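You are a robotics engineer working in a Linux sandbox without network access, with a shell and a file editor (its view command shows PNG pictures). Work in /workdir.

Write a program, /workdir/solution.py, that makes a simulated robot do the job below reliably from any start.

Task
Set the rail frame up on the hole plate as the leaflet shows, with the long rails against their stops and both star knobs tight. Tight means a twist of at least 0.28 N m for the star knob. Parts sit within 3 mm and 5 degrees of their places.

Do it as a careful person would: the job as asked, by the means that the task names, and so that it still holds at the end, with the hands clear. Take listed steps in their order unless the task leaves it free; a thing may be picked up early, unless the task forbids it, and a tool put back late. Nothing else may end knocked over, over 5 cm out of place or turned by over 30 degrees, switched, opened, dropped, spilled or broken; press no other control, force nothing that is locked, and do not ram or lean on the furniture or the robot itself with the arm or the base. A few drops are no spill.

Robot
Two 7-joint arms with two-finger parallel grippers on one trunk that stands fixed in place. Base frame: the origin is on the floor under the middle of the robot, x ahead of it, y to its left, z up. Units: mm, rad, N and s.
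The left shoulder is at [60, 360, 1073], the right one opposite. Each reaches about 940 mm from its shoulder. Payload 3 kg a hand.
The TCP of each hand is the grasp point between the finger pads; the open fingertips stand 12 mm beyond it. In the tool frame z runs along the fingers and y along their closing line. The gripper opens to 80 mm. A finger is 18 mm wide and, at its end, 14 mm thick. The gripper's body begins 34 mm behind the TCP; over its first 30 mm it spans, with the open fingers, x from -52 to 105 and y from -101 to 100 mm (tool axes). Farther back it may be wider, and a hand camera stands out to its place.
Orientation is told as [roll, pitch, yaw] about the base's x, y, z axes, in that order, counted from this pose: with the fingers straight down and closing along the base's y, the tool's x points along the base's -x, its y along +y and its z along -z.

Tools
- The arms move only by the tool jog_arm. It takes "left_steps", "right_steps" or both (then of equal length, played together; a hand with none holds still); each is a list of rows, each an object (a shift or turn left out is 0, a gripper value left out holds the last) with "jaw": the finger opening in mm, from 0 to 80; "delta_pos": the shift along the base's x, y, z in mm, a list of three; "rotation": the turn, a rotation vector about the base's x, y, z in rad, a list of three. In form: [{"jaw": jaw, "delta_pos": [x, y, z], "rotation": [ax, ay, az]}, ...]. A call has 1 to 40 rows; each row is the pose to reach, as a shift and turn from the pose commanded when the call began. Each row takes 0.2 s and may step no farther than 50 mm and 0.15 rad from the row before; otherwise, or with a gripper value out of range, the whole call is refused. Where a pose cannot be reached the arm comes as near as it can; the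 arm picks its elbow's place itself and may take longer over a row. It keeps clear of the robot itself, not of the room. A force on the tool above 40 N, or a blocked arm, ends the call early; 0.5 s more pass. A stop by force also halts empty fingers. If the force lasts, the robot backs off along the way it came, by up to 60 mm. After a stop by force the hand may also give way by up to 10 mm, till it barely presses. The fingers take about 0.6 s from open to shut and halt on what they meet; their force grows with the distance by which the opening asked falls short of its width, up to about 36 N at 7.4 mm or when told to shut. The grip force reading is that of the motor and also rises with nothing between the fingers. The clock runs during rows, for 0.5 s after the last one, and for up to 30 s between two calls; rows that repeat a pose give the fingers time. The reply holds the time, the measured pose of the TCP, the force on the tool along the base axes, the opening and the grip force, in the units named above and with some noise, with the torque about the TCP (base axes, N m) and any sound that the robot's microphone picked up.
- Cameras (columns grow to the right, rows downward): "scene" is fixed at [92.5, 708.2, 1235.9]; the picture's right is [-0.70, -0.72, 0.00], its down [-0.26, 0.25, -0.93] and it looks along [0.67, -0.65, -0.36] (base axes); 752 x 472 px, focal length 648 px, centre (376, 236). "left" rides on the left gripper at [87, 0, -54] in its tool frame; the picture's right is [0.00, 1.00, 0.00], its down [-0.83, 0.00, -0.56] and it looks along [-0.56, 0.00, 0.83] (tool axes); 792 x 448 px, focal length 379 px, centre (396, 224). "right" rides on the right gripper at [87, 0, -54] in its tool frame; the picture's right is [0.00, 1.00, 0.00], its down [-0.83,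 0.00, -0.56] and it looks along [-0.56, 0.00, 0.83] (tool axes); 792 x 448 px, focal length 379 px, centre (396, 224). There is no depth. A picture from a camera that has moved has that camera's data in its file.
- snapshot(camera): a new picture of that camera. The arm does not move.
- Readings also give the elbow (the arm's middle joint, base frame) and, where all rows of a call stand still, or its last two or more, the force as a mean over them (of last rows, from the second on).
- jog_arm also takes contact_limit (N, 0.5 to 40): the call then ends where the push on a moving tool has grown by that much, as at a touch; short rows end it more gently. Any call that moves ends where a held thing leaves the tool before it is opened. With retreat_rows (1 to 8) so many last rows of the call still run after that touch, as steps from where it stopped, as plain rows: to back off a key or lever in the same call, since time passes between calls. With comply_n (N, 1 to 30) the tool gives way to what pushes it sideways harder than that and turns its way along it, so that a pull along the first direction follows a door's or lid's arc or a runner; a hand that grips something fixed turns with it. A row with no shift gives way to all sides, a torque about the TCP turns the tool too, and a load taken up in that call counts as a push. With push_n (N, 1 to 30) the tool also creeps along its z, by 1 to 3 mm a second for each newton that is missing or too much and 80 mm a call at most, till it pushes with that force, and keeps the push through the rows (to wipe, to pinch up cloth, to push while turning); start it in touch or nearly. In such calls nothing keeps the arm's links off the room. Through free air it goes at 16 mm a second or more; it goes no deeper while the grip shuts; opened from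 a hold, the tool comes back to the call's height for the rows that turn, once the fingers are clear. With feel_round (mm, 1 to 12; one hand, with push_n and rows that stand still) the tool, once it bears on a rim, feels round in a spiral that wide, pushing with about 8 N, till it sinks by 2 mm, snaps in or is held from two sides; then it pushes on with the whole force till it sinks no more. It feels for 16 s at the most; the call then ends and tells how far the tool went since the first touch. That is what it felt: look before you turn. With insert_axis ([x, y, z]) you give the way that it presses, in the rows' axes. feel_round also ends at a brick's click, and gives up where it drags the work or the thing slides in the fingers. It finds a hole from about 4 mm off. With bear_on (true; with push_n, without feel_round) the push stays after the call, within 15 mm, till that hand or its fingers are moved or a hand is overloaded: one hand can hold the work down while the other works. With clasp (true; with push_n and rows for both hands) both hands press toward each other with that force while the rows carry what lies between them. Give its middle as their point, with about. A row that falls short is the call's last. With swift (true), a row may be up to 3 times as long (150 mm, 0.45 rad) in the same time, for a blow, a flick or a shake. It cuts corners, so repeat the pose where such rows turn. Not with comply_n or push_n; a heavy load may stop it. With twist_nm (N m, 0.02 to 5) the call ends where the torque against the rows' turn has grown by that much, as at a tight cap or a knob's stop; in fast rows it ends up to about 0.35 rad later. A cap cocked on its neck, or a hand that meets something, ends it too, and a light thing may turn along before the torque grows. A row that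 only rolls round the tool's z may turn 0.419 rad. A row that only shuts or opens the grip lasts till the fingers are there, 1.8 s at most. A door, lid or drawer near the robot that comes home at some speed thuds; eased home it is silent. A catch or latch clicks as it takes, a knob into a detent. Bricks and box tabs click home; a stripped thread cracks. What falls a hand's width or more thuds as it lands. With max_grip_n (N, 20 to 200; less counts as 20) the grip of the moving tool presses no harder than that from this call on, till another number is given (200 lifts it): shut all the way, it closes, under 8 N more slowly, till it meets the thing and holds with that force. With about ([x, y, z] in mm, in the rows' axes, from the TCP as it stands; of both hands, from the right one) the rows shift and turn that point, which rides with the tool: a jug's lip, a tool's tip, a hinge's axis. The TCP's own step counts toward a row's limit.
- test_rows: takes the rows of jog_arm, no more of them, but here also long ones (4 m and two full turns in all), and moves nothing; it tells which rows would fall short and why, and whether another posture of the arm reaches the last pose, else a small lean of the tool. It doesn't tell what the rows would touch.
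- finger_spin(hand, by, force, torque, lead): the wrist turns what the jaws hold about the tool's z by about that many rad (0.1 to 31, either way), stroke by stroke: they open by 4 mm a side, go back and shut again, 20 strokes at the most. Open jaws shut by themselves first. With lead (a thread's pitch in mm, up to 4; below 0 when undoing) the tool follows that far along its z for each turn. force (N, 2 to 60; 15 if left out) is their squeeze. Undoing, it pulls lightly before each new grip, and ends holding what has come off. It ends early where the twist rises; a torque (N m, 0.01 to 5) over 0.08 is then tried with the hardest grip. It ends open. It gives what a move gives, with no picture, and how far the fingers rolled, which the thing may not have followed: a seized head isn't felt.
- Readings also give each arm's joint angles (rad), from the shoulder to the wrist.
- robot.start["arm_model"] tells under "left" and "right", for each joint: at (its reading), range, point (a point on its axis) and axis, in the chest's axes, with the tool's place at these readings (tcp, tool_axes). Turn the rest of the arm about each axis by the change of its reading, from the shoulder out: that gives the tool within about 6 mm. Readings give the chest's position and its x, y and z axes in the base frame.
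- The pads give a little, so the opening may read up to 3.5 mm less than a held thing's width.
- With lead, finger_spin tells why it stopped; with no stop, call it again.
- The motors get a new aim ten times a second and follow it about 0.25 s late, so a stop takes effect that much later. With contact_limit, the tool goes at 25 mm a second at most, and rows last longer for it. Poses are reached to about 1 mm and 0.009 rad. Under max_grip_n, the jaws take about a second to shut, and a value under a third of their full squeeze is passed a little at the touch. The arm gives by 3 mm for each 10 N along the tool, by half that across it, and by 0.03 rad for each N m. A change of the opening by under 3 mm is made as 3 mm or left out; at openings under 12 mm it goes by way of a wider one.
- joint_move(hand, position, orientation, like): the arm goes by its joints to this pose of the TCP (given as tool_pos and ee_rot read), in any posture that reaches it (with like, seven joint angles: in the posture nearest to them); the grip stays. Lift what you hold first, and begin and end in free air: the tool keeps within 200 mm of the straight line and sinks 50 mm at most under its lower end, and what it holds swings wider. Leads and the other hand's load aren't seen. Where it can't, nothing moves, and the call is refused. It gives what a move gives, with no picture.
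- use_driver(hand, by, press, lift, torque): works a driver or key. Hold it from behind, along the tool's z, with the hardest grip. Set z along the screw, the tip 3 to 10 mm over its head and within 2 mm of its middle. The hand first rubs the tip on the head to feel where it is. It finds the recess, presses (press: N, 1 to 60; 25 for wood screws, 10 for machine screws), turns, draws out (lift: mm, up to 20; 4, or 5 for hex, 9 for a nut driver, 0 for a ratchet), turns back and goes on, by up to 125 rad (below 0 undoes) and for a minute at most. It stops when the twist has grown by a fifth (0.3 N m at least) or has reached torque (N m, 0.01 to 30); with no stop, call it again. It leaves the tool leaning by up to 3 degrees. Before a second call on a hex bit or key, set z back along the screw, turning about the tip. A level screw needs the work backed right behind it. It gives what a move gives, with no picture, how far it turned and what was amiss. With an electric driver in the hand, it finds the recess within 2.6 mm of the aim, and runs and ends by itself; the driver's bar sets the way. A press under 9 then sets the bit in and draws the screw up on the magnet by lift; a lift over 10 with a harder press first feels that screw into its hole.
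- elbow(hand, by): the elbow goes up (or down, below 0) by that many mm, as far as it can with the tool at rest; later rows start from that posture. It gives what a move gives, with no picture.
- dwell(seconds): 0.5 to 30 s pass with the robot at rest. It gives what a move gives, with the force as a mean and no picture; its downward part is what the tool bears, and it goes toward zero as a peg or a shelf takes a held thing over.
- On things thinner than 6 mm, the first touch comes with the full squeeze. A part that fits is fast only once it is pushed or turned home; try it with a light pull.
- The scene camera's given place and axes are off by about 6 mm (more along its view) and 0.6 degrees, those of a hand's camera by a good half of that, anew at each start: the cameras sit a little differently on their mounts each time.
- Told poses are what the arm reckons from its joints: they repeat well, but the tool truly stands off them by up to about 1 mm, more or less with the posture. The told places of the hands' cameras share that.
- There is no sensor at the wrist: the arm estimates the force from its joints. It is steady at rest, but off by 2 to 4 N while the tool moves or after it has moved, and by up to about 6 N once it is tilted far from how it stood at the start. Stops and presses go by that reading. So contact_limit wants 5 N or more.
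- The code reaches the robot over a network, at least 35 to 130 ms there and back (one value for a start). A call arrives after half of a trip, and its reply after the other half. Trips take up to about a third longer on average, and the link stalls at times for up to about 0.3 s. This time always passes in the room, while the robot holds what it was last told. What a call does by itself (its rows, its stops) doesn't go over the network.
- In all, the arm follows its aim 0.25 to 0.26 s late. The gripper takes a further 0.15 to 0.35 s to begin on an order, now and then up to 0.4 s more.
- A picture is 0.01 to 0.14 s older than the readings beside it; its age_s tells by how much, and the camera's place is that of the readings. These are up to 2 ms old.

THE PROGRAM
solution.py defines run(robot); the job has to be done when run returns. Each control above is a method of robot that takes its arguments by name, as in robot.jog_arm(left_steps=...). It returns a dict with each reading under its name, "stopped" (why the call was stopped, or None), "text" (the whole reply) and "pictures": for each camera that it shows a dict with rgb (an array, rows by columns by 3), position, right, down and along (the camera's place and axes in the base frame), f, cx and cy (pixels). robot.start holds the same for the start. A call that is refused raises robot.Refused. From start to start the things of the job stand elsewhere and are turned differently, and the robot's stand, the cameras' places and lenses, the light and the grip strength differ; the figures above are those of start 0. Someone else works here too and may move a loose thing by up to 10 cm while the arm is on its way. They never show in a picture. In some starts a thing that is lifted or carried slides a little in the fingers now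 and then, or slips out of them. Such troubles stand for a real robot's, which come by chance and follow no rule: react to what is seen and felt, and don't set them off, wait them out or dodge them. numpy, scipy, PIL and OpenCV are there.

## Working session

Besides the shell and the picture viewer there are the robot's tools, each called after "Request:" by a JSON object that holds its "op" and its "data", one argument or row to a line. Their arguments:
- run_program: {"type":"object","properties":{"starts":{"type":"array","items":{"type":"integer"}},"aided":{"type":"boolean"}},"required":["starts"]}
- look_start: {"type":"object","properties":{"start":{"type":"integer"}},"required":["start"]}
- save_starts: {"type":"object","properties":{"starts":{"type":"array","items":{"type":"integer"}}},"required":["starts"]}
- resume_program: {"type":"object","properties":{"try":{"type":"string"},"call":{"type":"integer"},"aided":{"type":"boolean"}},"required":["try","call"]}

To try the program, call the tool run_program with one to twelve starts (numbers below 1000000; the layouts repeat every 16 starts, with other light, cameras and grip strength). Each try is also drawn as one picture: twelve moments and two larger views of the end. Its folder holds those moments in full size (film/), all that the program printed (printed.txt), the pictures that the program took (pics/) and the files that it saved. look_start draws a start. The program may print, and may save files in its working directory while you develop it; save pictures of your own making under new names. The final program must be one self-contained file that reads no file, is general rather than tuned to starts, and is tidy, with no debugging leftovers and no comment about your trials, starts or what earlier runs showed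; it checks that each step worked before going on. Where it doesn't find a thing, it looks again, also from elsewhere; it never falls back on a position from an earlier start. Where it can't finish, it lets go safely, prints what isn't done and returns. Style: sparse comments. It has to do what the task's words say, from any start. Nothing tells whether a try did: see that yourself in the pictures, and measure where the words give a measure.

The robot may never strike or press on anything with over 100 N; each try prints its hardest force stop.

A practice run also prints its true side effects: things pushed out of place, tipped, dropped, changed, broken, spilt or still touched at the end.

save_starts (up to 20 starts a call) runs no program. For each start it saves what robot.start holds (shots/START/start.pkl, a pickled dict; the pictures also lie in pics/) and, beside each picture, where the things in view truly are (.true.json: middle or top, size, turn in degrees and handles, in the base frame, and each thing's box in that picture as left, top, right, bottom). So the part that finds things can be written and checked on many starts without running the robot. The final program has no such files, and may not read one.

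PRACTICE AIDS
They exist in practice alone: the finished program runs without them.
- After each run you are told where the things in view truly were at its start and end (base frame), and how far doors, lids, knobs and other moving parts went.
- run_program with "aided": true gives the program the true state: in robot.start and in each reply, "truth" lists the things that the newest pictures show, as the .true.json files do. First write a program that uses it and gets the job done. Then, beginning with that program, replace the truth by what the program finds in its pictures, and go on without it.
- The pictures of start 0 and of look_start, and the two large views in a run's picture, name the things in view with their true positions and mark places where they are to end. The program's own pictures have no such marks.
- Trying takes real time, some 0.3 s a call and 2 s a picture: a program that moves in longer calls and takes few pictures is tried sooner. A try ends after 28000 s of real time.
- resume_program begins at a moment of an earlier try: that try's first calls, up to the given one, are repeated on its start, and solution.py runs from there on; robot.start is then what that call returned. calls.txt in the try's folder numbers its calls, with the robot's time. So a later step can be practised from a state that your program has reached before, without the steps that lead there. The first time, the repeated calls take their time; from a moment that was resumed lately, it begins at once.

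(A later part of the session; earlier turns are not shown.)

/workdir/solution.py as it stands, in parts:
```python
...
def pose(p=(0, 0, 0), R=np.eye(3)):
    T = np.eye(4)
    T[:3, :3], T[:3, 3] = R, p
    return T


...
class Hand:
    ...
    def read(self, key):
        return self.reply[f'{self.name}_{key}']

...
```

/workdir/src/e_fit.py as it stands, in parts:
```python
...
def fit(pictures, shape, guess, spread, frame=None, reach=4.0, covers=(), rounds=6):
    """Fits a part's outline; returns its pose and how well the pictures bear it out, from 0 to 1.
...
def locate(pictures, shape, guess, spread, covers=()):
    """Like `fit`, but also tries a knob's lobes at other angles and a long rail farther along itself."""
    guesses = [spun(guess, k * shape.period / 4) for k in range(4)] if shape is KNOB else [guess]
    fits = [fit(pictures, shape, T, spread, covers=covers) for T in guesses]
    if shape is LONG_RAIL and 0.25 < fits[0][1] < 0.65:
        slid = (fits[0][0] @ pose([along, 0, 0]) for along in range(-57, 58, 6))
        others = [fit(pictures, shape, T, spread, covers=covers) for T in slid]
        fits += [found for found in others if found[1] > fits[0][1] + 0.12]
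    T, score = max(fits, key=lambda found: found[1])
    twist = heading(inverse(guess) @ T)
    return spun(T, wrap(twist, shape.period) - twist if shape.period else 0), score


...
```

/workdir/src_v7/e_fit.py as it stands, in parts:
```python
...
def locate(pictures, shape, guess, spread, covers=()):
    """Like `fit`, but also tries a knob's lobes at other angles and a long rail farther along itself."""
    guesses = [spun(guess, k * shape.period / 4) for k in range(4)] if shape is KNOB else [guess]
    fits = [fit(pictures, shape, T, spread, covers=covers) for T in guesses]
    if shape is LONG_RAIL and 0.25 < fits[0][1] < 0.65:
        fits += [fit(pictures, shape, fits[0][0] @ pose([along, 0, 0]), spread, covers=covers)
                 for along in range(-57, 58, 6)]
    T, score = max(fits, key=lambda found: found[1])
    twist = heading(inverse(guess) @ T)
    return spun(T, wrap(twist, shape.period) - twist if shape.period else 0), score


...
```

```bash
cd /workdir && cat mkres.sh lg.sh && cat src/y_u.py && cat t_roll.py && ls runs | tail -8 && ls runs/039* | head -30
```

```text
#!/bin/bash
# mkres.sh run state hand x y : resume harness; the part stored nearest (x, y) was dropped under that hand
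cat > src/y_k.py <<F


def run(robot):
    job = Job(robot)
    load_state(job, '/workdir/runs/$1/state_%02d.pkl' % $2)
    robot.start.update({'left_joint angles': [-0.01, -0.159, 0.01, 2.306, 0.002, 0.995, -0.002], 'right_joint angles': [0.342, -0.098, 0.093, 2.323, 0.01, 0.916, 0.428]})
    for h in job.hands: h.reply = dict(h.reply)
    robot.start.update(left_tool_pos=[546.6, 359.9, 1051.0], left_ee_rot=[0, 0, 0], right_tool_pos=[508.2, -151.7, 1020.1], right_ee_rot=[0, 0, 0])
    name, *step = job.steps()[$2 + 1]
    part = min((p for p in job.parts if p.pose is not None and p.place is None and p.shape is not RACK), key=lambda p: apart(p.pose, pose([$4, $5, 0])))
    part.lose(job.$3.tool)
    note('STEP', name, part.shape.name)
    count, examine = [0], job.examine
    def limited(*a):
        count[0] += 1
        if count[0] > ${6:-5}: raise Trouble('test cut short')
        return examine(*a)
    job.examine = limited
    try:
        job.persist(*step)
        print(name, 'done')
    except Trouble as e:
        print(name, 'FAILED', e)
    job.stand_down()
F
./build.sh y_k.py
#!/bin/bash
grep -v '^     o\|^plate offset' runs/$1/log.txt | sed "s/TEXT .* joints allow a turn about the tool's z of: \[[^]]*\]//; s/stopped in row \([0-9]*\) ([a-z]* hand): the force on the tool changed.*/TOUCH\1/; s/{'contact_limit': \([0-9.]*\)}/c\1/; s/  */ /g; s/np.float64//g" | grep -v '^ | TOUCH' | cut -c1-${2:-160}


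DROP = [None]
_carry = Fitter.carry
def carry(self, hand, T):
    if DROP[0] is None:
        return _carry(self, hand, T)
    share, DROP[0] = DROP[0], None
    def move(*poses, **options):
        del hand.move
        hand.move(*poses[:max(1, int(share * len(poses)))])
        part, hand.part = hand.part, None
        note('DROP', part.shape.name, hand.tool[:3, 3])
        hand.set_jaw(hand.width + 8)
        hand.robot.dwell(seconds=2)
        part.lose(hand.tool)
        for t in hand.robot.snapshot(camera='scene').get('truth') or []:
            if t['name'].split()[-1] == part.shape.name.split()[-1] and (t['tilt'] or t['name'][:4] not in 'stop'):
                note('   TRUTH', t['name'], np.array(t['centre']) - [780, -20, 768], t['yaw'], 'tilt', t['tilt'])
        raise Setback('DROP ' + part.shape.name)
    hand.move = move
    return _carry(self, hand, T)
Fitter.carry = carry


def run(robot):
    job = Job(robot)
    rng = np.random.default_rng(int(robot.start['pictures']['scene']['rgb'].sum()))
    steps = job.steps()[:-1]
    side = lambda: rng.choice(['left', 'right'])
    chosen = [side() + ' short rail', rng.choice(['far', 'near']) + ' long rail', side() + ' clamp bar', side() + ' washer', side() + ' star knob']
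    chosen.append(rng.choice(['stop pin %d' % rng.integers(1, 7), 'earth post']))
    count, examine = [0], job.examine
    def limited(*a):
        count[0] += 1
        if count[0] > 22: raise Trouble('test cut short')
        return examine(*a)
    job.examine = limited
    job.spin = lambda hand: hand.set_jaw(62)
    for n, (name, *step) in enumerate(steps):
        share = (rng.random() * (0.3 if rng.random() < 0.4 else 0.9)) if name in chosen else None
        DROP[0], count[0] = share, 0
        note('STEP', name, round(max(job.right.reply['clock'], job.left.reply['clock'])))
        if 'knob' in name:
            if name not in chosen: continue
            step[0] = job.start_knob
        try:
            job.persist(*step)
        except Trouble as e:
            print(name, 'FAILED', e)
            note('FAILED', e)
            break
        except Exception as e:
            import traceback
            print(name, 'EXC', repr(e)); note('EXC', traceback.format_exc())
            break
        save_state(job, '%02d' % n)
    else:
        print('all done')
    job.stand_down()
import re, sys, pickle, importlib.util, numpy as np, os, time
os.makedirs('/tmp/w', exist_ok=True); os.chdir('/tmp/w')
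def load(n, p):
    sp = importlib.util.spec_from_file_location(n, p); m = importlib.util.module_from_spec(sp); sp.loader.exec_module(m); return m
old, new = load('old', '/tmp/old_solution.py'), load('new', '/workdir/solution.py')
def pic(m, d):
    p = m.Picture(d['raw'], d['jaw']); p.camera, p.tool = d['camera'], d['tool']; p.eye = p.camera[:3, 3]; return p
for run in sys.argv[1:]:
    L = open(f'/workdir/runs/{run}/log.txt').read().split('\n'); n = 99; truth = []
    for i, l in enumerate(L):
        if l.startswith('DROP'): truth, n = [], 0
        if re.match(r'(grip|nudge|STATE)', l): n = 99
        m = re.match(r' *TRUTH (long|short|clamp).*\[(.*)\] (\S+) tilt (\S+)', l)
        if m: truth.append((m[1], np.array(m[2].split(), float), m[4]))
        m = re.match(r'examine (long|short|clamp)', l)
        if m and n < 7:
            try: ds = [pickle.load(open(f'/workdir/runs/{run}/{x.strip()}.pkl', 'rb')) for x in L[i + 1:i + 4]]
            except Exception: continue
            n += 1; out = []; kind = m[1]
            for m in (old, new):
                shape = {s.name: s for s in m.KIT}[ds[0]['shape']]
                ps = [pic(m, d) for d in ds]; t = time.process_time()
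                T, sc = m.triangulate(ps, shape, ds[0]['T'], [])
                if m is old and sc < 0.6: T, sc = max((T, sc), m.triangulate(ps, shape, m.rolled_over(shape, T), []), key=lambda f: f[1])
                mid = m.apply(T, shape.height / 2 * m.UP)
                e, tilt = min(((np.linalg.norm(mid - c), tl) for k, c, tl in truth if k == kind), default=(-1, 0))
                out.append(f"err {e:5.1f} lean {np.degrees(m.lean(T)):3.0f} sc {sc:.2f} c{sum(m.coloured_right(p, shape, T) for p in ps)} {time.process_time() - t:.0f}s")
                if m is old and sc > 0.7: break
            if len(out) > 1: print(run[-3:], kind, n, 'tilt', tilt, ' OLD', out[0], ' NEW', out[1], flush=True)
039_start252
039_start253
039_start254
039_start255
039_start256
039_start257
039_start258
039_start259
runs/039_start252:
calls.txt
film
film.png
log.txt
o001_grip_stop.jpg
o001_grip_stop.pkl
o002_sits_stop.jpg
o002_sits_stop.pkl
o003_grip_stop.jpg
o003_grip_stop.pkl
o004_sits_stop.jpg
o004_sits_stop.pkl
o005_grip_stop.jpg
o005_grip_stop.pkl
o006_sits_stop.jpg
o006_sits_stop.pkl
o007_grip_stop.jpg
o007_grip_stop.pkl
o008_sits_stop.jpg
o008_sits_stop.pkl
o009_grip_stop.jpg
o009_grip_stop.pkl
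o010_sits_stop.jpg
o010_sits_stop.pkl
o011_grip_stop.jpg
o011_grip_stop.pkl
o012_grip_stop.jpg
o012_grip_stop.pkl
o013_sits_stop.jpg
```

```bash
cd /workdir && cp -r src src_exp8 && cp src_v7/h_cell.py src/h_cell.py && cp src_v7/e_fit.py src/e_fit.py && python - <<'E'
p='src/e_fit.py'; s=open(p).read()
old="""        fits += [fit(pictures, shape, fits[0][0] @ pose([along, 0, 0]), spread, covers=covers)
                 for along in range(-57, 58, 6)]
"""
new="""        slid = (fits[0][0] @ pose([along, 0, 0]) for along in range(-57, 58, 6))
        others = [fit(pictures, shape, T, spread, covers=covers) for T in slid]
        fits += [found for found in others if found[1] > fits[0][1] + 0.12]
"""
assert s.count(old)==1
open(p,'w').write(s.replace(old,new))
E
./build.sh final; python lint.py; diff solution.py final_v7.py; cp solution.py final_v8.py; grep -n "open(\|pickle\|truth\|#D\|note(" solution.py; grep -n "#" solution.py | grep -v -- '# ---' | head -60
```

```text
arg unused flanks eye
554,556c554,555
<         slid = (fits[0][0] @ pose([along, 0, 0]) for along in range(-57, 58, 6))
<         others = [fit(pictures, shape, T, spread, covers=covers) for T in slid]
<         fits += [found for found in others if found[1] > fits[0][1] + 0.12]
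---
>         fits += [fit(pictures, shape, fits[0][0] @ pose([along, 0, 0]), spread, covers=covers)
>                  for along in range(-57, 58, 6)]
1838:    def lower_and_open(self, hand):
841:            self.set_jaw(self.width + 11)  # the shutting fingers may have caught it again by an edge
973:# A fallen part is taken so that its usual grip stays free for the other hand.
984:# Further grips, good enough to move a part from an awkward spot to a better one.
998:# The gap in mm that a hand keeps from other things. Its model is generous, so at a pinch it may feel its way closer.
1296:# Shifts along the pads, for a part that does not go in where it was seen to fit.
1620:KNOB_TWIST = 0.5  # N m, well over the 0.28 that counts as tight
```

Request:
{"op": "run_program", "data": {
  "starts": [356,357,358,359,360,361,362,363,364,365,366,367]
}}

```text
start 356: the program ran to its end; ended at 1386 s after 516 calls; force stops 0; side effects: none; picture: runs/040_start356/film.png
truly, at the start (base frame, mm): stop pin middle [780.0, 313.0, 775.0], turned -112.0 degrees; stop pin middle [761.0, 267.0, 775.0], turned -112.0 degrees; stop pin middle [826.0, 294.0, 775.0], turned -112.0 degrees; stop pin middle [808.0, 248.0, 775.0], turned -112.0 degrees; stop pin middle [873.0, 275.0, 775.0], turned -112.0 degrees; stop pin middle [854.0, 229.0, 775.0], turned -112.0 degrees; earth post middle [900.0, 210.0, 778.0], turned -112.0 degrees; long frame rail middle [591.0, 196.0, 755.0], turned -83.0 degrees; short frame rail middle [700.0, -248.0, 755.0], turned 0.0 degrees; clamp bar middle [834.0, -421.0, 756.0], turned -26.0 degrees; thrust washer middle [713.0, -361.0, 754.0], turned -116.0 degrees; long frame rail middle [611.0, -183.0, 755.0], turned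 -90.0 degrees; short frame rail middle [843.0, -259.0, 755.0], turned 23.0 degrees; clamp bar middle [810.0, -470.0, 756.0], turned -26.0 degrees; thrust washer middle [689.0, -410.0, 754.0], turned -116.0 degrees; star knob middle [681.0, 343.0, 757.0], turned -112.0 degrees
truly, at the end (base frame, mm): stop pin middle [680.0, -145.0, 777.0], turned -144.0 degrees; stop pin middle [880.0, 105.0, 777.0], turned -143.0 degrees; stop pin middle [830.0, 155.0, 777.0], turned -123.0 degrees; stop pin middle [680.0, 104.0, 777.0], turned -146.0 degrees; stop pin middle [880.0, -145.0, 777.0], turned -146.0 degrees; stop pin middle [730.0, 155.0, 777.0], turned -133.0 degrees; earth post middle [780.0, -195.0, 780.0], turned -137.0 degrees; long frame rail middle [712.0, -20.0, 783.0], turned -90.0 degrees; short frame rail middle [779.0, 54.0, 783.0], turned 0.0 degrees; clamp bar middle [780.0, -95.0, 804.0], turned 0.0 degrees; thrust washer middle [780.0, -95.0, 814.0], turned -105.0 degrees; long frame rail middle [848.0, -19.0, 783.0], turned -90.0 degrees; short frame rail middle [780.0, -96.0, 783.0], turned 1.0 degrees; clamp bar middle [781.0, 55.0, 804.0], turned 0.0 degrees; thrust washer middle [780.0, 55.0, 814.0], turned -93.0 degrees; star knob middle [780.0, 55.0, 835.0], turned 172.0 degrees
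The rail frame is set up, and both star knobs are tight.

start 357: the program ran to its end; ended at 1248 s after 462 calls; force stops 0; side effects: none; picture: runs/040_start357/film.png
truly, at the start (base frame, mm): stop pin middle [722.0, 290.0, 775.0], turned -76.0 degrees; stop pin middle [734.0, 241.0, 775.0], turned -76.0 degrees; stop pin middle [771.0, 302.0, 775.0], turned -76.0 degrees; stop pin middle [783.0, 253.0, 775.0], turned -76.0 degrees; stop pin middle [820.0, 314.0, 775.0], turned -76.0 degrees; stop pin middle [831.0, 265.0, 775.0], turned -76.0 degrees; earth post middle [880.0, 277.0, 778.0], turned -76.0 degrees; long frame rail middle [633.0, 203.0, 755.0], turned -95.0 degrees; short frame rail middle [688.0, -263.0, 755.0], turned 9.0 degrees; clamp bar middle [799.0, -404.0, 756.0], turned -13.0 degrees; thrust washer middle [668.0, -373.0, 754.0], turned -103.0 degrees; long frame rail middle [584.0, -139.0, 755.0], turned -85.0 degrees; short frame rail middle [838.0, -302.0, 755.0], turned -2.0 degrees; clamp bar middle [786.0, -457.0, 756.0], turned -13.0 degrees; thrust washer middle [655.0, -426.0, 754.0], turned -103.0 degrees; star knob middle [678.0, 412.0, 757.0], turned -123.0 degrees
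truly, at the end (base frame, mm): stop pin middle [880.0, 105.0, 777.0], turned -143.0 degrees; stop pin middle [680.0, -145.0, 777.0], turned -105.0 degrees; stop pin middle [680.0, 105.0, 777.0], turned -144.0 degrees; stop pin middle [830.0, 155.0, 777.0], turned -84.0 degrees; stop pin middle [730.0, 155.0, 777.0], turned -134.0 degrees; stop pin middle [880.0, -145.0, 777.0], turned -112.0 degrees; earth post middle [780.0, -195.0, 780.0], turned -124.0 degrees; long frame rail middle [712.0, -20.0, 783.0], turned -90.0 degrees; short frame rail middle [780.0, 55.0, 783.0], turned 0.0 degrees; clamp bar middle [780.0, -96.0, 804.0], turned 0.0 degrees; thrust washer middle [780.0, -95.0, 814.0], turned -82.0 degrees; long frame rail middle [848.0, -20.0, 783.0], turned 90.0 degrees; short frame rail middle [780.0, -96.0, 783.0], turned 0.0 degrees; clamp bar middle [780.0, 55.0, 804.0], turned 0.0 degrees; thrust washer middle [780.0, 55.0, 814.0], turned -73.0 degrees; star knob middle [780.0, 55.0, 835.0], turned 151.0 degrees
The rail frame is set up, and both star knobs are tight.

start 358: the program ran to its end; ended at 1265 s after 477 calls; force stops 0; side effects: none; picture: runs/040_start358/film.png
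truly, at the start (base frame, mm): stop pin middle [735.0, 298.0, 775.0], turned -106.0 degrees; stop pin middle [721.0, 250.0, 775.0], turned -106.0 degrees; stop pin middle [783.0, 285.0, 775.0], turned -106.0 degrees; stop pin middle [770.0, 237.0, 775.0], turned -106.0 degrees; stop pin middle [831.0, 271.0, 775.0], turned -106.0 degrees; stop pin middle [818.0, 223.0, 775.0], turned -106.0 degrees; earth post middle [866.0, 210.0, 778.0], turned -106.0 degrees; long frame rail middle [604.0, 155.0, 755.0], turned -88.0 degrees; short frame rail middle [681.0, -282.0, 755.0], turned 23.0 degrees; clamp bar middle [832.0, -426.0, 756.0], turned -23.0 degrees; thrust washer middle [708.0, -373.0, 754.0], turned -113.0 degrees; long frame rail middle [577.0, -215.0, 755.0], turned -92.0 degrees; short frame rail middle [843.0, -297.0, 755.0], turned 3.0 degrees; clamp bar middle [811.0, -477.0, 756.0], turned -23.0 degrees; thrust washer middle [687.0, -424.0, 754.0], turned -113.0 degrees; star knob middle [611.0, 375.0, 757.0], turned -110.0 degrees
truly, at the end (base frame, mm): stop pin middle [680.0, -145.0, 777.0], turned -136.0 degrees; stop pin middle [880.0, 105.0, 777.0], turned -146.0 degrees; stop pin middle [830.0, 155.0, 777.0], turned -116.0 degrees; stop pin middle [680.0, 105.0, 777.0], turned -146.0 degrees; stop pin middle [880.0, -145.0, 777.0], turned -146.0 degrees; stop pin middle [730.0, 155.0, 777.0], turned -104.0 degrees; earth post middle [780.0, -195.0, 780.0], turned -154.0 degrees; long frame rail middle [712.0, -19.0, 783.0], turned -90.0 degrees; short frame rail middle [779.0, 55.0, 783.0], turned 0.0 degrees; clamp bar middle [781.0, -95.0, 804.0], turned 0.0 degrees; thrust washer middle [780.0, -95.0, 814.0], turned -93.0 degrees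; long frame rail middle [848.0, -19.0, 783.0], turned 90.0 degrees; short frame rail middle [780.0, -95.0, 783.0], turned 0.0 degrees; clamp bar middle [781.0, 55.0, 804.0], turned 0.0 degrees; thrust washer middle [780.0, 55.0, 814.0], turned -83.0 degrees; star knob middle [780.0, 55.0, 835.0], turned 172.0 degrees
Setback: the long rail stuck on its way.
The rail frame is set up, and both star knobs are tight.

start 359: the program ran to its end; ended at 1259 s after 464 calls; force stops 0; side effects: none; picture: runs/040_start359/film.png
truly, at the start (base frame, mm): stop pin middle [672.0, 284.0, 775.0], turned -77.0 degrees; stop pin middle [683.0, 236.0, 775.0], turned -77.0 degrees; stop pin middle [721.0, 296.0, 775.0], turned -77.0 degrees; stop pin middle [732.0, 247.0, 775.0], turned -77.0 degrees; stop pin middle [769.0, 307.0, 775.0], turned -77.0 degrees; stop pin middle [781.0, 258.0, 775.0], turned -77.0 degrees; earth post middle [829.0, 270.0, 778.0], turned -77.0 degrees; long frame rail middle [584.0, 215.0, 755.0], turned -92.0 degrees; short frame rail middle [717.0, -285.0, 755.0], turned -6.0 degrees; clamp bar middle [878.0, -371.0, 756.0], turned -4.0 degrees; thrust washer middle [744.0, -361.0, 754.0], turned -94.0 degrees; long frame rail middle [579.0, -175.0, 755.0], turned -91.0 degrees; short frame rail middle [836.0, -267.0, 755.0], turned 25.0 degrees; clamp bar middle [874.0, -425.0, 756.0], turned -4.0 degrees; thrust washer middle [740.0, -416.0, 754.0], turned -94.0 degrees; star knob middle [704.0, 403.0, 757.0], turned -92.0 degrees
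truly, at the end (base frame, mm): stop pin middle [880.0, 104.0, 777.0], turned -89.0 degrees; stop pin middle [680.0, -145.0, 777.0], turned -100.0 degrees; stop pin middle [680.0, 104.0, 777.0], turned -146.0 degrees; stop pin middle [830.0, 155.0, 777.0], turned -85.0 degrees; stop pin middle [730.0, 155.0, 777.0], turned -134.0 degrees; stop pin middle [880.0, -145.0, 777.0], turned -124.0 degrees; earth post middle [780.0, -196.0, 780.0], turned -115.0 degrees; long frame rail middle [712.0, -20.0, 783.0], turned -90.0 degrees; short frame rail middle [780.0, 54.0, 783.0], turned 0.0 degrees; clamp bar middle [780.0, -95.0, 804.0], turned 0.0 degrees; thrust washer middle [780.0, -96.0, 814.0], turned -82.0 degrees; long frame rail middle [848.0, -19.0, 783.0], turned -90.0 degrees; short frame rail middle [780.0, -95.0, 783.0], turned 0.0 degrees; clamp bar middle [780.0, 55.0, 804.0], turned 0.0 degrees; thrust washer middle [781.0, 55.0, 814.0], turned -56.0 degrees; star knob middle [780.0, 55.0, 835.0], turned -163.0 degrees
The rail frame is set up, and both star knobs are tight.

start 360: the program ran to its end; ended at 1201 s after 447 calls; force stops 0; side effects: none; picture: runs/040_start360/film.png
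truly, at the start (base frame, mm): stop pin middle [659.0, 309.0, 775.0], turned -90.0 degrees; stop pin middle [659.0, 259.0, 775.0], turned -90.0 degrees; stop pin middle [709.0, 308.0, 775.0], turned -90.0 degrees; stop pin middle [709.0, 258.0, 775.0], turned -90.0 degrees; stop pin middle [759.0, 308.0, 775.0], turned -90.0 degrees; stop pin middle [759.0, 258.0, 775.0], turned -90.0 degrees; earth post middle [809.0, 258.0, 778.0], turned -90.0 degrees; long frame rail middle [584.0, 198.0, 755.0], turned -93.0 degrees; short frame rail middle [698.0, -276.0, 755.0], turned 3.0 degrees; clamp bar middle [878.0, -386.0, 756.0], turned 24.0 degrees; thrust washer middle [755.0, -440.0, 754.0], turned -66.0 degrees; long frame rail middle [583.0, -200.0, 755.0], turned -92.0 degrees; short frame rail middle [839.0, -292.0, 755.0], turned -11.0 degrees; clamp bar middle [900.0, -436.0, 756.0], turned 24.0 degrees; thrust washer middle [777.0, -490.0, 754.0], turned -66.0 degrees; star knob middle [706.0, 394.0, 757.0], turned -115.0 degrees
truly, at the end (base frame, mm): stop pin middle [679.0, -145.0, 777.0], turned -124.0 degrees; stop pin middle [880.0, 105.0, 777.0], turned -111.0 degrees; stop pin middle [830.0, 155.0, 777.0], turned -101.0 degrees; stop pin middle [680.0, 105.0, 777.0], turned -106.0 degrees; stop pin middle [880.0, -145.0, 777.0], turned -124.0 degrees; stop pin middle [730.0, 155.0, 777.0], turned -101.0 degrees; earth post middle [780.0, -195.0, 780.0], turned -138.0 degrees; long frame rail middle [712.0, -20.0, 783.0], turned -90.0 degrees; short frame rail middle [781.0, 55.0, 783.0], turned 0.0 degrees; clamp bar middle [780.0, 55.0, 804.0], turned 0.0 degrees; thrust washer middle [780.0, 55.0, 814.0], turned -36.0 degrees; long frame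 rail middle [848.0, -19.0, 783.0], turned 90.0 degrees; short frame rail middle [780.0, -95.0, 783.0], turned 0.0 degrees; clamp bar middle [780.0, -95.0, 804.0], turned 0.0 degrees; thrust washer middle [780.0, -96.0, 814.0], turned -36.0 degrees; star knob middle [780.0, 55.0, 835.0], turned -175.0 degrees
The rail frame is set up, and both star knobs are tight.

start 361: the program ran to its end; ended at 1599 s after 573 calls; force stops 0; side effects: fx knob1 on the floor; picture: runs/040_start361/film.png
truly, at the start (base frame, mm): stop pin middle [658.0, 269.0, 775.0], turned -86.0 degrees; stop pin middle [661.0, 219.0, 775.0], turned -86.0 degrees; stop pin middle [708.0, 272.0, 775.0], turned -86.0 degrees; stop pin middle [711.0, 222.0, 775.0], turned -86.0 degrees; stop pin middle [758.0, 275.0, 775.0], turned -86.0 degrees; stop pin middle [761.0, 225.0, 775.0], turned -86.0 degrees; earth post middle [811.0, 228.0, 778.0], turned -86.0 degrees; long frame rail middle [580.0, 167.0, 755.0], turned -95.0 degrees; short frame rail middle [722.0, -289.0, 755.0], turned 0.0 degrees; clamp bar middle [846.0, -400.0, 756.0], turned 4.0 degrees; thrust washer middle [712.0, -411.0, 754.0], turned -86.0 degrees; long frame rail middle [594.0, -186.0, 755.0], turned -83.0 degrees; short frame rail middle [855.0, -276.0, 755.0], turned -20.0 degrees; clamp bar middle [851.0, -455.0, 756.0], turned 4.0 degrees; thrust washer middle [716.0, -465.0, 754.0], turned -86.0 degrees; star knob middle [708.0, 406.0, 757.0], turned -114.0 degrees
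truly, at the end (base frame, mm): stop pin middle [880.0, 105.0, 777.0], turned -144.0 degrees; stop pin middle [679.0, -145.0, 777.0], turned -101.0 degrees; stop pin middle [680.0, 105.0, 777.0], turned -145.0 degrees; stop pin middle [830.0, 155.0, 777.0], turned -86.0 degrees; stop pin middle [730.0, 155.0, 777.0], turned -134.0 degrees; stop pin middle [880.0, -145.0, 777.0], turned -124.0 degrees; earth post middle [780.0, -195.0, 780.0], turned -135.0 degrees; long frame rail middle [712.0, -20.0, 783.0], turned -90.0 degrees; short frame rail middle [780.0, 54.0, 783.0], turned 0.0 degrees; clamp bar middle [780.0, 55.0, 804.0], turned 0.0 degrees; thrust washer middle [780.0, 55.0, 814.0], turned -47.0 degrees; long frame rail middle [848.0, -20.0, 783.0], turned -90.0 degrees; short frame rail middle [779.0, -95.0, 783.0], turned 0.0 degrees; clamp bar middle [780.0, -95.0, 804.0], turned 0.0 degrees; thrust washer middle [780.0, -96.0, 814.0], turned -74.0 degrees; star knob middle [780.0, 55.0, 835.0], turned 177.0 degrees
Stopped: the star knob was not found. Not done: right star knob, the last check.

start 362: the program ran to its end; ended at 1359 s after 500 calls; force stops 0; side effects: none; picture: runs/040_start362/film.png
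truly, at the start (base frame, mm): stop pin middle [738.0, 317.0, 775.0], turned -109.0 degrees; stop pin middle [721.0, 269.0, 775.0], turned -109.0 degrees; stop pin middle [785.0, 300.0, 775.0], turned -109.0 degrees; stop pin middle [768.0, 253.0, 775.0], turned -109.0 degrees; stop pin middle [832.0, 284.0, 775.0], turned -109.0 degrees; stop pin middle [816.0, 237.0, 775.0], turned -109.0 degrees; earth post middle [863.0, 220.0, 778.0], turned -109.0 degrees; long frame rail middle [577.0, 203.0, 755.0], turned -89.0 degrees; short frame rail middle [700.0, -276.0, 755.0], turned -6.0 degrees; clamp bar middle [822.0, -394.0, 756.0], turned -11.0 degrees; thrust washer middle [689.0, -368.0, 754.0], turned -101.0 degrees; long frame rail middle [594.0, -209.0, 755.0], turned -96.0 degrees; short frame rail middle [821.0, -278.0, 755.0], turned 5.0 degrees; clamp bar middle [811.0, -448.0, 756.0], turned -11.0 degrees; thrust washer middle [679.0, -422.0, 754.0], turned -101.0 degrees; star knob middle [729.0, 436.0, 757.0], turned -60.0 degrees
truly, at the end (base frame, mm): stop pin middle [680.0, -145.0, 777.0], turned -139.0 degrees; stop pin middle [880.0, 105.0, 777.0], turned -140.0 degrees; stop pin middle [830.0, 155.0, 777.0], turned -118.0 degrees; stop pin middle [680.0, 105.0, 777.0], turned -138.0 degrees; stop pin middle [880.0, -145.0, 777.0], turned -149.0 degrees; stop pin middle [730.0, 155.0, 777.0], turned -129.0 degrees; earth post middle [780.0, -195.0, 780.0], turned -157.0 degrees; long frame rail middle [712.0, -20.0, 783.0], turned -90.0 degrees; short frame rail middle [780.0, 55.0, 783.0], turned 0.0 degrees; clamp bar middle [780.0, -96.0, 804.0], turned 0.0 degrees; thrust washer middle [780.0, -95.0, 814.0], turned -81.0 degrees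; long frame rail middle [848.0, -19.0, 783.0], turned 90.0 degrees; short frame rail middle [780.0, -96.0, 783.0], turned 0.0 degrees; clamp bar middle [780.0, 55.0, 804.0], turned 0.0 degrees; thrust washer middle [780.0, 55.0, 814.0], turned -72.0 degrees; star knob middle [780.0, 55.0, 835.0], turned -135.0 degrees
The rail frame is set up, and both star knobs are tight.

start 363: the program ran to its end; ended at 1203 s after 461 calls; force stops 0; side effects: none; picture: runs/040_start363/film.png
truly, at the start (base frame, mm): stop pin middle [702.0, 307.0, 775.0], turned -97.0 degrees; stop pin middle [695.0, 258.0, 775.0], turned -97.0 degrees; stop pin middle [751.0, 301.0, 775.0], turned -97.0 degrees; stop pin middle [745.0, 252.0, 775.0], turned -97.0 degrees; stop pin middle [801.0, 295.0, 775.0], turned -97.0 degrees; stop pin middle [795.0, 245.0, 775.0], turned -97.0 degrees; earth post middle [844.0, 239.0, 778.0], turned -97.0 degrees; long frame rail middle [604.0, 229.0, 755.0], turned -86.0 degrees; short frame rail middle [706.0, -289.0, 755.0], turned 3.0 degrees; clamp bar middle [847.0, -412.0, 756.0], turned -10.0 degrees; thrust washer middle [714.0, -388.0, 754.0], turned -100.0 degrees; long frame rail middle [592.0, -192.0, 755.0], turned -82.0 degrees; short frame rail middle [906.0, -267.0, 755.0], turned 4.0 degrees; clamp bar middle [837.0, -466.0, 756.0], turned -10.0 degrees; thrust washer middle [704.0, -442.0, 754.0], turned -100.0 degrees; star knob middle [702.0, 424.0, 757.0], turned -80.0 degrees
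truly, at the end (base frame, mm): stop pin middle [679.0, -145.0, 777.0], turned -124.0 degrees; stop pin middle [880.0, 105.0, 777.0], turned -137.0 degrees; stop pin middle [830.0, 155.0, 777.0], turned -106.0 degrees; stop pin middle [680.0, 105.0, 777.0], turned -132.0 degrees; stop pin middle [880.0, -145.0, 777.0], turned -146.0 degrees; stop pin middle [730.0, 155.0, 777.0], turned -125.0 degrees; long frame rail middle [712.0, -20.0, 783.0], turned -90.0 degrees; short frame rail middle [780.0, 54.0, 783.0], turned 0.0 degrees; clamp bar middle [781.0, -96.0, 804.0], turned -1.0 degrees; thrust washer middle [780.0, -95.0, 814.0], turned -78.0 degrees; long frame rail middle [848.0, -19.0, 783.0], turned -90.0 degrees; short frame rail middle [780.0, -95.0, 783.0], turned 0.0 degrees; clamp bar middle [780.0, 55.0, 804.0], turned 0.0 degrees; thrust washer middle [780.0, 54.0, 814.0], turned -70.0 degrees; star knob middle [780.0, 55.0, 835.0], turned -146.0 degrees; star knob middle [780.0, -95.0, 835.0], turned -133.0 degrees
The rail frame is set up, and both star knobs are tight.

start 364: the program ran to its end; ended at 1247 s after 476 calls; force stops 0; side effects: none; picture: runs/040_start364/film.png
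truly, at the start (base frame, mm): stop pin middle [693.0, 285.0, 775.0], turned -77.0 degrees; stop pin middle [705.0, 236.0, 775.0], turned -77.0 degrees; stop pin middle [742.0, 296.0, 775.0], turned -77.0 degrees; stop pin middle [754.0, 248.0, 775.0], turned -77.0 degrees; stop pin middle [791.0, 308.0, 775.0], turned -77.0 degrees; stop pin middle [802.0, 259.0, 775.0], turned -77.0 degrees; earth post middle [851.0, 270.0, 778.0], turned -77.0 degrees; long frame rail middle [627.0, 182.0, 755.0], turned -88.0 degrees; short frame rail middle [675.0, -283.0, 755.0], turned -5.0 degrees; clamp bar middle [813.0, -392.0, 756.0], turned 1.0 degrees; thrust washer middle [678.0, -393.0, 754.0], turned -89.0 degrees; long frame rail middle [577.0, -198.0, 755.0], turned -91.0 degrees; short frame rail middle [792.0, -274.0, 755.0], turned 16.0 degrees; clamp bar middle [813.0, -447.0, 756.0], turned 1.0 degrees; thrust washer middle [678.0, -448.0, 754.0], turned -89.0 degrees; star knob middle [687.0, 395.0, 757.0], turned -76.0 degrees
truly, at the end (base frame, mm): stop pin middle [880.0, 105.0, 777.0], turned -144.0 degrees; stop pin middle [680.0, -145.0, 777.0], turned -99.0 degrees; stop pin middle [680.0, 105.0, 777.0], turned -82.0 degrees; stop pin middle [830.0, 155.0, 777.0], turned -86.0 degrees; stop pin middle [730.0, 155.0, 777.0], turned -79.0 degrees; stop pin middle [880.0, -145.0, 777.0], turned -124.0 degrees; earth post middle [780.0, -195.0, 780.0], turned -124.0 degrees; long frame rail middle [712.0, -19.0, 783.0], turned -90.0 degrees; short frame rail middle [779.0, 55.0, 783.0], turned 0.0 degrees; clamp bar middle [780.0, 55.0, 804.0], turned 0.0 degrees; thrust washer middle [780.0, 55.0, 814.0], turned -79.0 degrees; long frame rail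 middle [848.0, -19.0, 783.0], turned 90.0 degrees; short frame rail middle [780.0, -95.0, 783.0], turned 0.0 degrees; clamp bar middle [781.0, -95.0, 804.0], turned 0.0 degrees; thrust washer middle [780.0, -95.0, 814.0], turned -68.0 degrees; star knob middle [780.0, 55.0, 835.0], turned -165.0 degrees
The rail frame is set up, and both star knobs are tight.

start 365: the program ran to its end; ended at 1322 s after 475 calls; force stops 0; side effects: none; picture: runs/040_start365/film.png
truly, at the start (base frame, mm): stop pin middle [687.0, 294.0, 775.0], turned -89.0 degrees; stop pin middle [688.0, 244.0, 775.0], turned -89.0 degrees; stop pin middle [737.0, 295.0, 775.0], turned -89.0 degrees; stop pin middle [738.0, 245.0, 775.0], turned -89.0 degrees; stop pin middle [787.0, 297.0, 775.0], turned -89.0 degrees; stop pin middle [788.0, 247.0, 775.0], turned -89.0 degrees; earth post middle [838.0, 248.0, 778.0], turned -89.0 degrees; long frame rail middle [595.0, 167.0, 755.0], turned -85.0 degrees; short frame rail middle [701.0, -263.0, 755.0], turned -3.0 degrees; clamp bar middle [836.0, -425.0, 756.0], turned -26.0 degrees; thrust washer middle [714.0, -366.0, 754.0], turned -116.0 degrees; long frame rail middle [599.0, -202.0, 755.0], turned -91.0 degrees; short frame rail middle [850.0, -282.0, 755.0], turned 15.0 degrees; clamp bar middle [812.0, -475.0, 756.0], turned -26.0 degrees; thrust washer middle [690.0, -416.0, 754.0], turned -116.0 degrees; star knob middle [647.0, 423.0, 757.0], turned -72.0 degrees
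truly, at the end (base frame, mm): stop pin middle [880.0, 105.0, 777.0], turned -88.0 degrees; stop pin middle [679.0, -146.0, 777.0], turned -101.0 degrees; stop pin middle [680.0, 105.0, 777.0], turned -85.0 degrees; stop pin middle [830.0, 155.0, 777.0], turned -99.0 degrees; stop pin middle [730.0, 155.0, 777.0], turned -138.0 degrees; stop pin middle [880.0, -145.0, 777.0], turned -124.0 degrees; earth post middle [780.0, -195.0, 780.0], turned -138.0 degrees; long frame rail middle [712.0, -20.0, 783.0], turned -90.0 degrees; short frame rail middle [780.0, 54.0, 783.0], turned 179.0 degrees; clamp bar middle [780.0, -95.0, 804.0], turned 0.0 degrees; thrust washer middle [780.0, -96.0, 814.0], turned -95.0 degrees; long frame rail middle [848.0, -19.0, 783.0], turned 90.0 degrees; short frame rail middle [780.0, -95.0, 783.0], turned 0.0 degrees; clamp bar middle [780.0, 55.0, 804.0], turned 0.0 degrees; thrust washer middle [780.0, 55.0, 814.0], turned -86.0 degrees; star knob middle [780.0, 55.0, 835.0], turned -148.0 degrees
The rail frame is set up, and both star knobs are tight.

start 366: the program ran to its end; ended at 1285 s after 482 calls; force stops 0; side effects: none; picture: runs/040_start366/film.png
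truly, at the start (base frame, mm): stop pin middle [688.0, 309.0, 775.0], turned -85.0 degrees; stop pin middle [693.0, 259.0, 775.0], turned -85.0 degrees; stop pin middle [738.0, 314.0, 775.0], turned -85.0 degrees; stop pin middle [743.0, 264.0, 775.0], turned -85.0 degrees; stop pin middle [788.0, 319.0, 775.0], turned -85.0 degrees; stop pin middle [793.0, 269.0, 775.0], turned -85.0 degrees; earth post middle [842.0, 274.0, 778.0], turned -85.0 degrees; long frame rail middle [582.0, 190.0, 755.0], turned -86.0 degrees; short frame rail middle [696.0, -296.0, 755.0], turned 1.0 degrees; clamp bar middle [843.0, -404.0, 756.0], turned -19.0 degrees; thrust washer middle [715.0, -361.0, 754.0], turned -109.0 degrees; long frame rail middle [591.0, -242.0, 755.0], turned -97.0 degrees; short frame rail middle [860.0, -262.0, 755.0], turned -26.0 degrees; clamp bar middle [826.0, -457.0, 756.0], turned -19.0 degrees; thrust washer middle [698.0, -413.0, 754.0], turned -109.0 degrees; star knob middle [707.0, 430.0, 757.0], turned -97.0 degrees
truly, at the end (base frame, mm): stop pin middle [880.0, 105.0, 777.0], turned -142.0 degrees; stop pin middle [680.0, -145.0, 777.0], turned -114.0 degrees; stop pin middle [680.0, 105.0, 777.0], turned -142.0 degrees; stop pin middle [830.0, 155.0, 777.0], turned -94.0 degrees; stop pin middle [730.0, 155.0, 777.0], turned -133.0 degrees; stop pin middle [880.0, -145.0, 777.0], turned -124.0 degrees; earth post middle [780.0, -195.0, 780.0], turned -134.0 degrees; long frame rail middle [712.0, -20.0, 783.0], turned -90.0 degrees; short frame rail middle [781.0, 55.0, 783.0], turned 0.0 degrees; clamp bar middle [781.0, -95.0, 804.0], turned 0.0 degrees; thrust washer middle [780.0, -95.0, 814.0], turned -98.0 degrees; long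 frame rail middle [848.0, -19.0, 783.0], turned 90.0 degrees; short frame rail middle [780.0, -95.0, 783.0], turned 0.0 degrees; clamp bar middle [780.0, 55.0, 804.0], turned 0.0 degrees; thrust washer middle [780.0, 54.0, 814.0], turned -77.0 degrees; star knob middle [780.0, 55.0, 835.0], turned 170.0 degrees
The rail frame is set up, and both star knobs are tight.

start 367: the program ran to its end; ended at 1291 s after 474 calls; force stops 0; side effects: none; picture: runs/040_start367/film.png
truly, at the start (base frame, mm): stop pin middle [746.0, 322.0, 775.0], turned -104.0 degrees; stop pin middle [734.0, 274.0, 775.0], turned -104.0 degrees; stop pin middle [795.0, 310.0, 775.0], turned -104.0 degrees; stop pin middle [782.0, 261.0, 775.0], turned -104.0 degrees; stop pin middle [843.0, 297.0, 775.0], turned -104.0 degrees; stop pin middle [831.0, 249.0, 775.0], turned -104.0 degrees; earth post middle [879.0, 236.0, 778.0], turned -104.0 degrees; long frame rail middle [571.0, 136.0, 755.0], turned -91.0 degrees; short frame rail middle [707.0, -288.0, 755.0], turned 6.0 degrees; clamp bar middle [834.0, -393.0, 756.0], turned 20.0 degrees; thrust washer middle [707.0, -439.0, 754.0], turned -70.0 degrees; long frame rail middle [596.0, -217.0, 755.0], turned -83.0 degrees; short frame rail middle [828.0, -285.0, 755.0], turned 20.0 degrees; clamp bar middle [853.0, -445.0, 756.0], turned 20.0 degrees; thrust washer middle [726.0, -491.0, 754.0], turned -70.0 degrees; star knob middle [744.0, 421.0, 757.0], turned -102.0 degrees
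truly, at the end (base frame, mm): stop pin middle [680.0, -145.0, 777.0], turned -135.0 degrees; stop pin middle [880.0, 105.0, 777.0], turned -144.0 degrees; stop pin middle [830.0, 155.0, 777.0], turned -114.0 degrees; stop pin middle [680.0, 105.0, 777.0], turned -143.0 degrees; stop pin middle [880.0, -145.0, 777.0], turned -148.0 degrees; stop pin middle [730.0, 155.0, 777.0], turned -134.0 degrees; earth post middle [780.0, -196.0, 780.0], turned -152.0 degrees; long frame rail middle [712.0, -20.0, 783.0], turned 90.0 degrees; short frame rail middle [780.0, 55.0, 783.0], turned 0.0 degrees; clamp bar middle [780.0, 55.0, 804.0], turned 0.0 degrees; thrust washer middle [780.0, 55.0, 814.0], turned -39.0 degrees; long frame rail middle [848.0, -20.0, 783.0], turned 90.0 degrees; short frame rail middle [780.0, -95.0, 783.0], turned 0.0 degrees; clamp bar middle [780.0, -95.0, 804.0], turned 0.0 degrees; thrust washer middle [780.0, -95.0, 814.0], turned -41.0 degrees; star knob middle [780.0, 55.0, 835.0], turned 160.0 degrees
The rail frame is set up, and both star knobs are tight.
```

View /workdir/runs/040_start361/film.png

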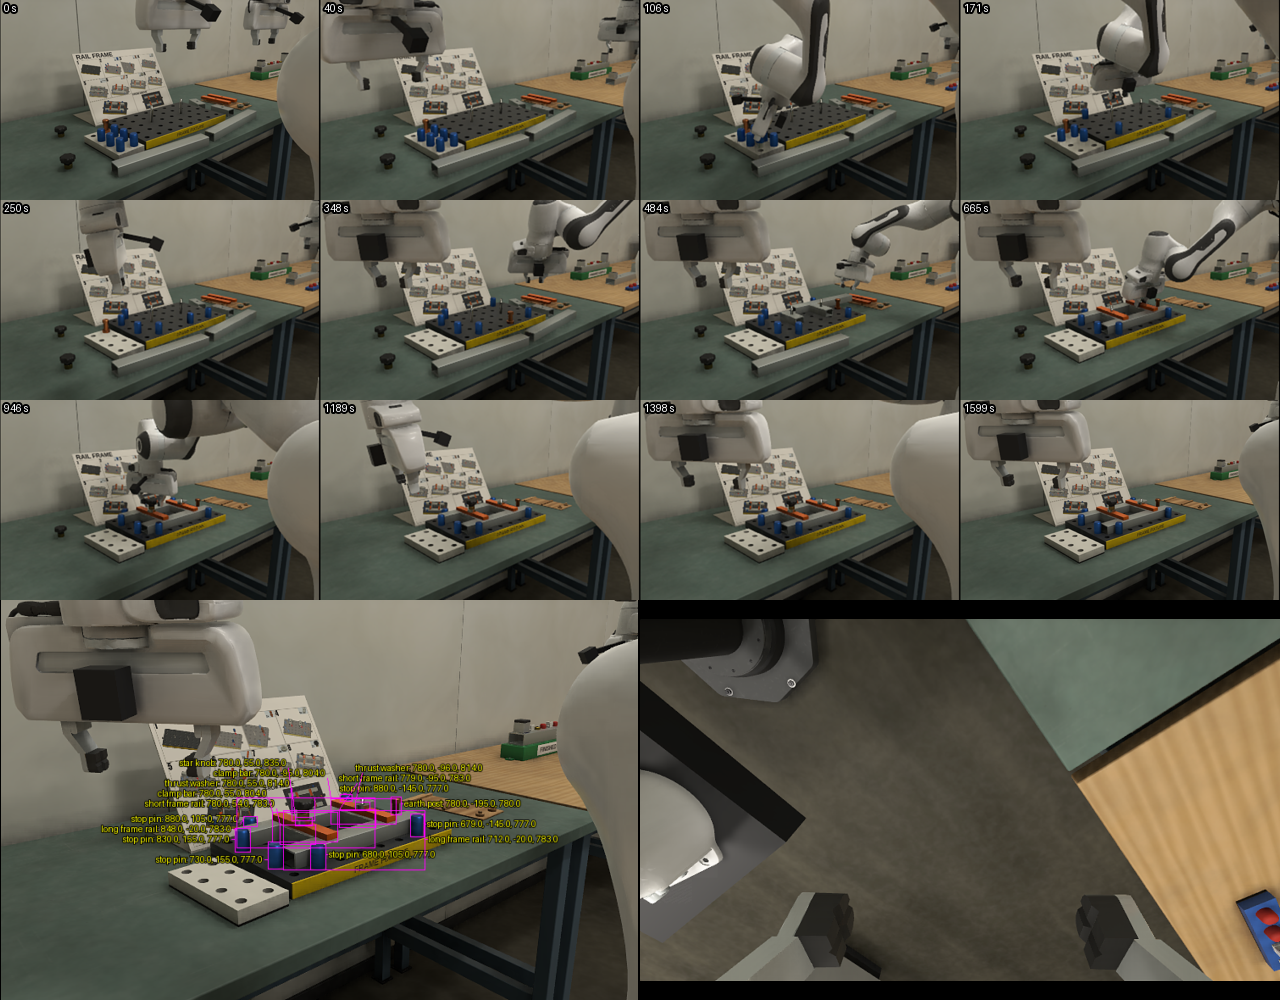

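```bash
cd /workdir && cat runs/040_start361/printed.txt && ls runs/040_start361 runs/040_start361/film && ls runs/040_start361/pics | grep png | wc -l && sed -n 425,580p runs/040_start361/calls.txt | cut -c1-200
```

```text
Stopped: the star knob was not found. Not done: right star knob, the last check.
runs/040_start361:
calls.txt
film
film.png
pics
printed.txt
solution.py

runs/040_start361/film:
00_0s.png
01_40s.png
02_106s.png
03_171s.png
04_250s.png
05_348s.png
06_484s.png
07_665s.png
08_946s.png
09_1189s.png
10_1398s.png
11_1599s.png
136
425 1008.2 s jog_arm
426 1016.8 s jog_arm
427 1019.2 s jog_arm
428 1019.3 s snapshot
429 1024.5 s jog_arm
430 1024.6 s snapshot
431 1030.7 s jog_arm
432 1030.8 s snapshot
433 1037.2 s jog_arm
434 1037.3 s snapshot
435 1050.3 s jog_arm
436 1052.7 s jog_arm
437 1061.3 s jog_arm
438 1063.7 s jog_arm
439 1063.8 s snapshot
440 1076.6 s jog_arm
441 1079.0 s jog_arm
442 1087.6 s jog_arm
443 1090.0 s jog_arm
444 1090.1 s snapshot
445 1102.5 s jog_arm
446 1104.9 s jog_arm
447 1113.5 s jog_arm
448 1115.9 s jog_arm
449 1116.1 s snapshot
450 1128.5 s jog_arm
451 1130.9 s jog_arm
452 1139.6 s jog_arm
453 1142.0 s jog_arm
454 1142.1 s snapshot
455 1147.5 s jog_arm
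456 1147.6 s snapshot
457 1149.4 s jog_arm
458 1149.5 s snapshot
459 1159.3 s jog_arm
460 1161.7 s jog_arm
461 1170.4 s jog_arm
462 1172.8 s jog_arm
463 1172.9 s snapshot
464 1174.6 s jog_arm
465 1174.7 s snapshot
466 1177.4 s jog_arm
467 1177.5 s snapshot
468 1179.2 s jog_arm
469 1179.3 s snapshot
470 1188.9 s jog_arm
471 1191.3 s jog_arm
472 1199.9 s jog_arm
473 1202.3 s jog_arm
474 1202.4 s snapshot
475 1208.4 s jog_arm
476 1208.5 s snapshot
477 1210.1 s jog_arm
478 1210.2 s snapshot
479 1213.3 s jog_arm
480 1213.4 s snapshot
481 1215.0 s jog_arm
482 1215.1 s snapshot
483 1225.5 s jog_arm
484 1228.6 s jog_arm
485 1237.2 s jog_arm
486 1239.6 s jog_arm
487 1239.7 s snapshot
488 1249.3 s jog_arm
489 1251.7 s jog_arm
490 1260.3 s jog_arm
491 1262.7 s jog_arm
492 1262.8 s snapshot
493 1264.6 s jog_arm
494 1264.7 s snapshot
495 1277.3 s jog_arm
496 1279.7 s jog_arm
497 1288.3 s jog_arm
498 1290.7 s jog_arm
499 1290.8 s snapshot
500 1292.4 s jog_arm
501 1292.5 s snapshot
502 1295.2 s jog_arm
503 1295.3 s snapshot
504 1297.0 s jog_arm
505 1297.1 s snapshot
506 1306.7 s jog_arm
507 1309.1 s jog_arm
508 1317.8 s jog_arm
509 1320.2 s jog_arm
510 1320.3 s snapshot
511 1325.5 s jog_arm
512 1325.6 s snapshot
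513 1327.3 s jog_arm
514 1327.4 s snapshot
515 1339.7 s jog_arm
516 1342.1 s jog_arm
517 1350.8 s jog_arm
518 1353.2 s jog_arm
519 1353.3 s snapshot
520 1366.5 s jog_arm
521 1368.9 s jog_arm
522 1377.5 s jog_arm
523 1379.9 s jog_arm
524 1380.0 s snapshot
525 1383.7 s jog_arm
526 1383.8 s snapshot
527 1385.5 s jog_arm
528 1385.6 s snapshot
529 1398.1 s jog_arm
530 1400.5 s jog_arm
531 1409.1 s jog_arm
532 1411.5 s jog_arm
533 1411.6 s snapshot
534 1417.6 s jog_arm
535 1417.7 s snapshot
536 1419.4 s jog_arm
537 1419.5 s snapshot
538 1429.3 s jog_arm
539 1431.7 s jog_arm
540 1440.3 s jog_arm
541 1442.7 s jog_arm
542 1442.8 s snapshot
543 1455.2 s jog_arm
544 1457.6 s jog_arm
545 1466.2 s jog_arm
546 1468.6 s jog_arm
547 1468.7 s snapshot
548 1481.4 s jog_arm
549 1483.8 s jog_arm
550 1492.4 s jog_arm
551 1496.8 s jog_arm
552 1496.8 s snapshot
553 1501.2 s jog_arm
554 1501.3 s snapshot
555 1512.1 s jog_arm
556 1514.5 s jog_arm
557 1523.1 s jog_arm
558 1525.6 s jog_arm
559 1525.7 s snapshot
560 1531.4 s jog_arm
561 1531.5 s snapshot
562 1544.6 s jog_arm
563 1547.0 s jog_arm
564 1555.8 s jog_arm
565 1558.2 s jog_arm
566 1558.3 s snapshot
567 1570.5 s jog_arm
568 1572.9 s jog_arm
569 1581.5 s jog_arm
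570 1583.9 s jog_arm
571 1584.0 s snapshot
572 1596.6 s jog_arm
573 1599.0 s jog_arm
```

```bash
cd /workdir && sed -n 385,436p runs/040_start361/calls.txt | cut -c1-200 | tr '\n' ';'; echo; ls runs/040_start361/pics | grep png | tail -62 | head -24 | tr '\n' ' '; cat montage.py; ls src; 
```

```text
385 765.4 s jog_arm;386 830.0 s finger_spin;387 830.1 s snapshot;388 832.1 s jog_arm;389 833.1 s jog_arm;390 889.5 s finger_spin;391 889.6 s snapshot;392 893.0 s jog_arm;393 894.0 s jog_arm;394 945.7 s finger_spin;395 945.8 s snapshot;396 947.0 s jog_arm;397 948.0 s jog_arm;398 949.9 s jog_arm;399 953.5 s jog_arm;400 954.9 s jog_arm;401 955.0 s snapshot;402 957.0 s jog_arm;403 958.0 s jog_arm;404 959.5 s jog_arm;405 963.0 s jog_arm;406 964.4 s jog_arm;407 964.5 s snapshot;408 966.8 s jog_arm;409 967.8 s jog_arm;410 969.4 s jog_arm;411 970.6 s jog_arm;412 976.8 s jog_arm;413 976.9 s snapshot;414 978.7 s jog_arm;415 980.5 s jog_arm;416 982.1 s jog_arm;417 983.7 s jog_arm;418 990.1 s jog_arm;419 990.3 s snapshot;420 991.9 s jog_arm;421 993.3 s jog_arm;422 994.9 s jog_arm;423 995.0 s snapshot;424 1003.8 s jog_arm;425 1008.2 s jog_arm;426 1016.8 s jog_arm;427 1019.2 s jog_arm;428 1019.3 s snapshot;429 1024.5 s jog_arm;430 1024.6 s snapshot;431 1030.7 s jog_arm;432 1030.8 s snapshot;433 1037.2 s jog_arm;434 1037.3 s snapshot;435 1050.3 s jog_arm;436 1052.7 s jog_arm;
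380_right.png 383_right.png 389_right.png 395_right.png 399_right.png 405_right.png 412_right.png 415_right.png 421_left.png 427_left.png 434_left.png 439_left.png 444_left.png 450_left.png 456_left.png 462_left.png 468_left.png 472_left.png 478_right.png 480_right.png 482_right.png 484_right.png 490_left.png 495_right.png import sys,pickle,numpy as np
from PIL import Image
for cam in ['scene','right','left']:
  for g in range(2):
    ims=[Image.fromarray(pickle.load(open(f'shots/{s}/start.pkl','rb'))['pictures'][cam]['rgb']) for s in range(8*g,8*g+8)]
    w,h=792,472
    M=Image.new('RGB',(w*2,h*4))
    for i,im in enumerate(ims): M.paste(im,((i%2)*w,(i//2)*h))
    M.save(f'tmp/m_{cam}_{g}.png')
a_head.py
b_shapes.py
c_picture.py
d_plate.py
e_fit.py
f_hand.py
g_plan.py
h_cell.py
i_job.py
x_debug.py
y_drop.py
y_k.py
y_r4.py
y_t.py
y_u.py
z_run.py
```

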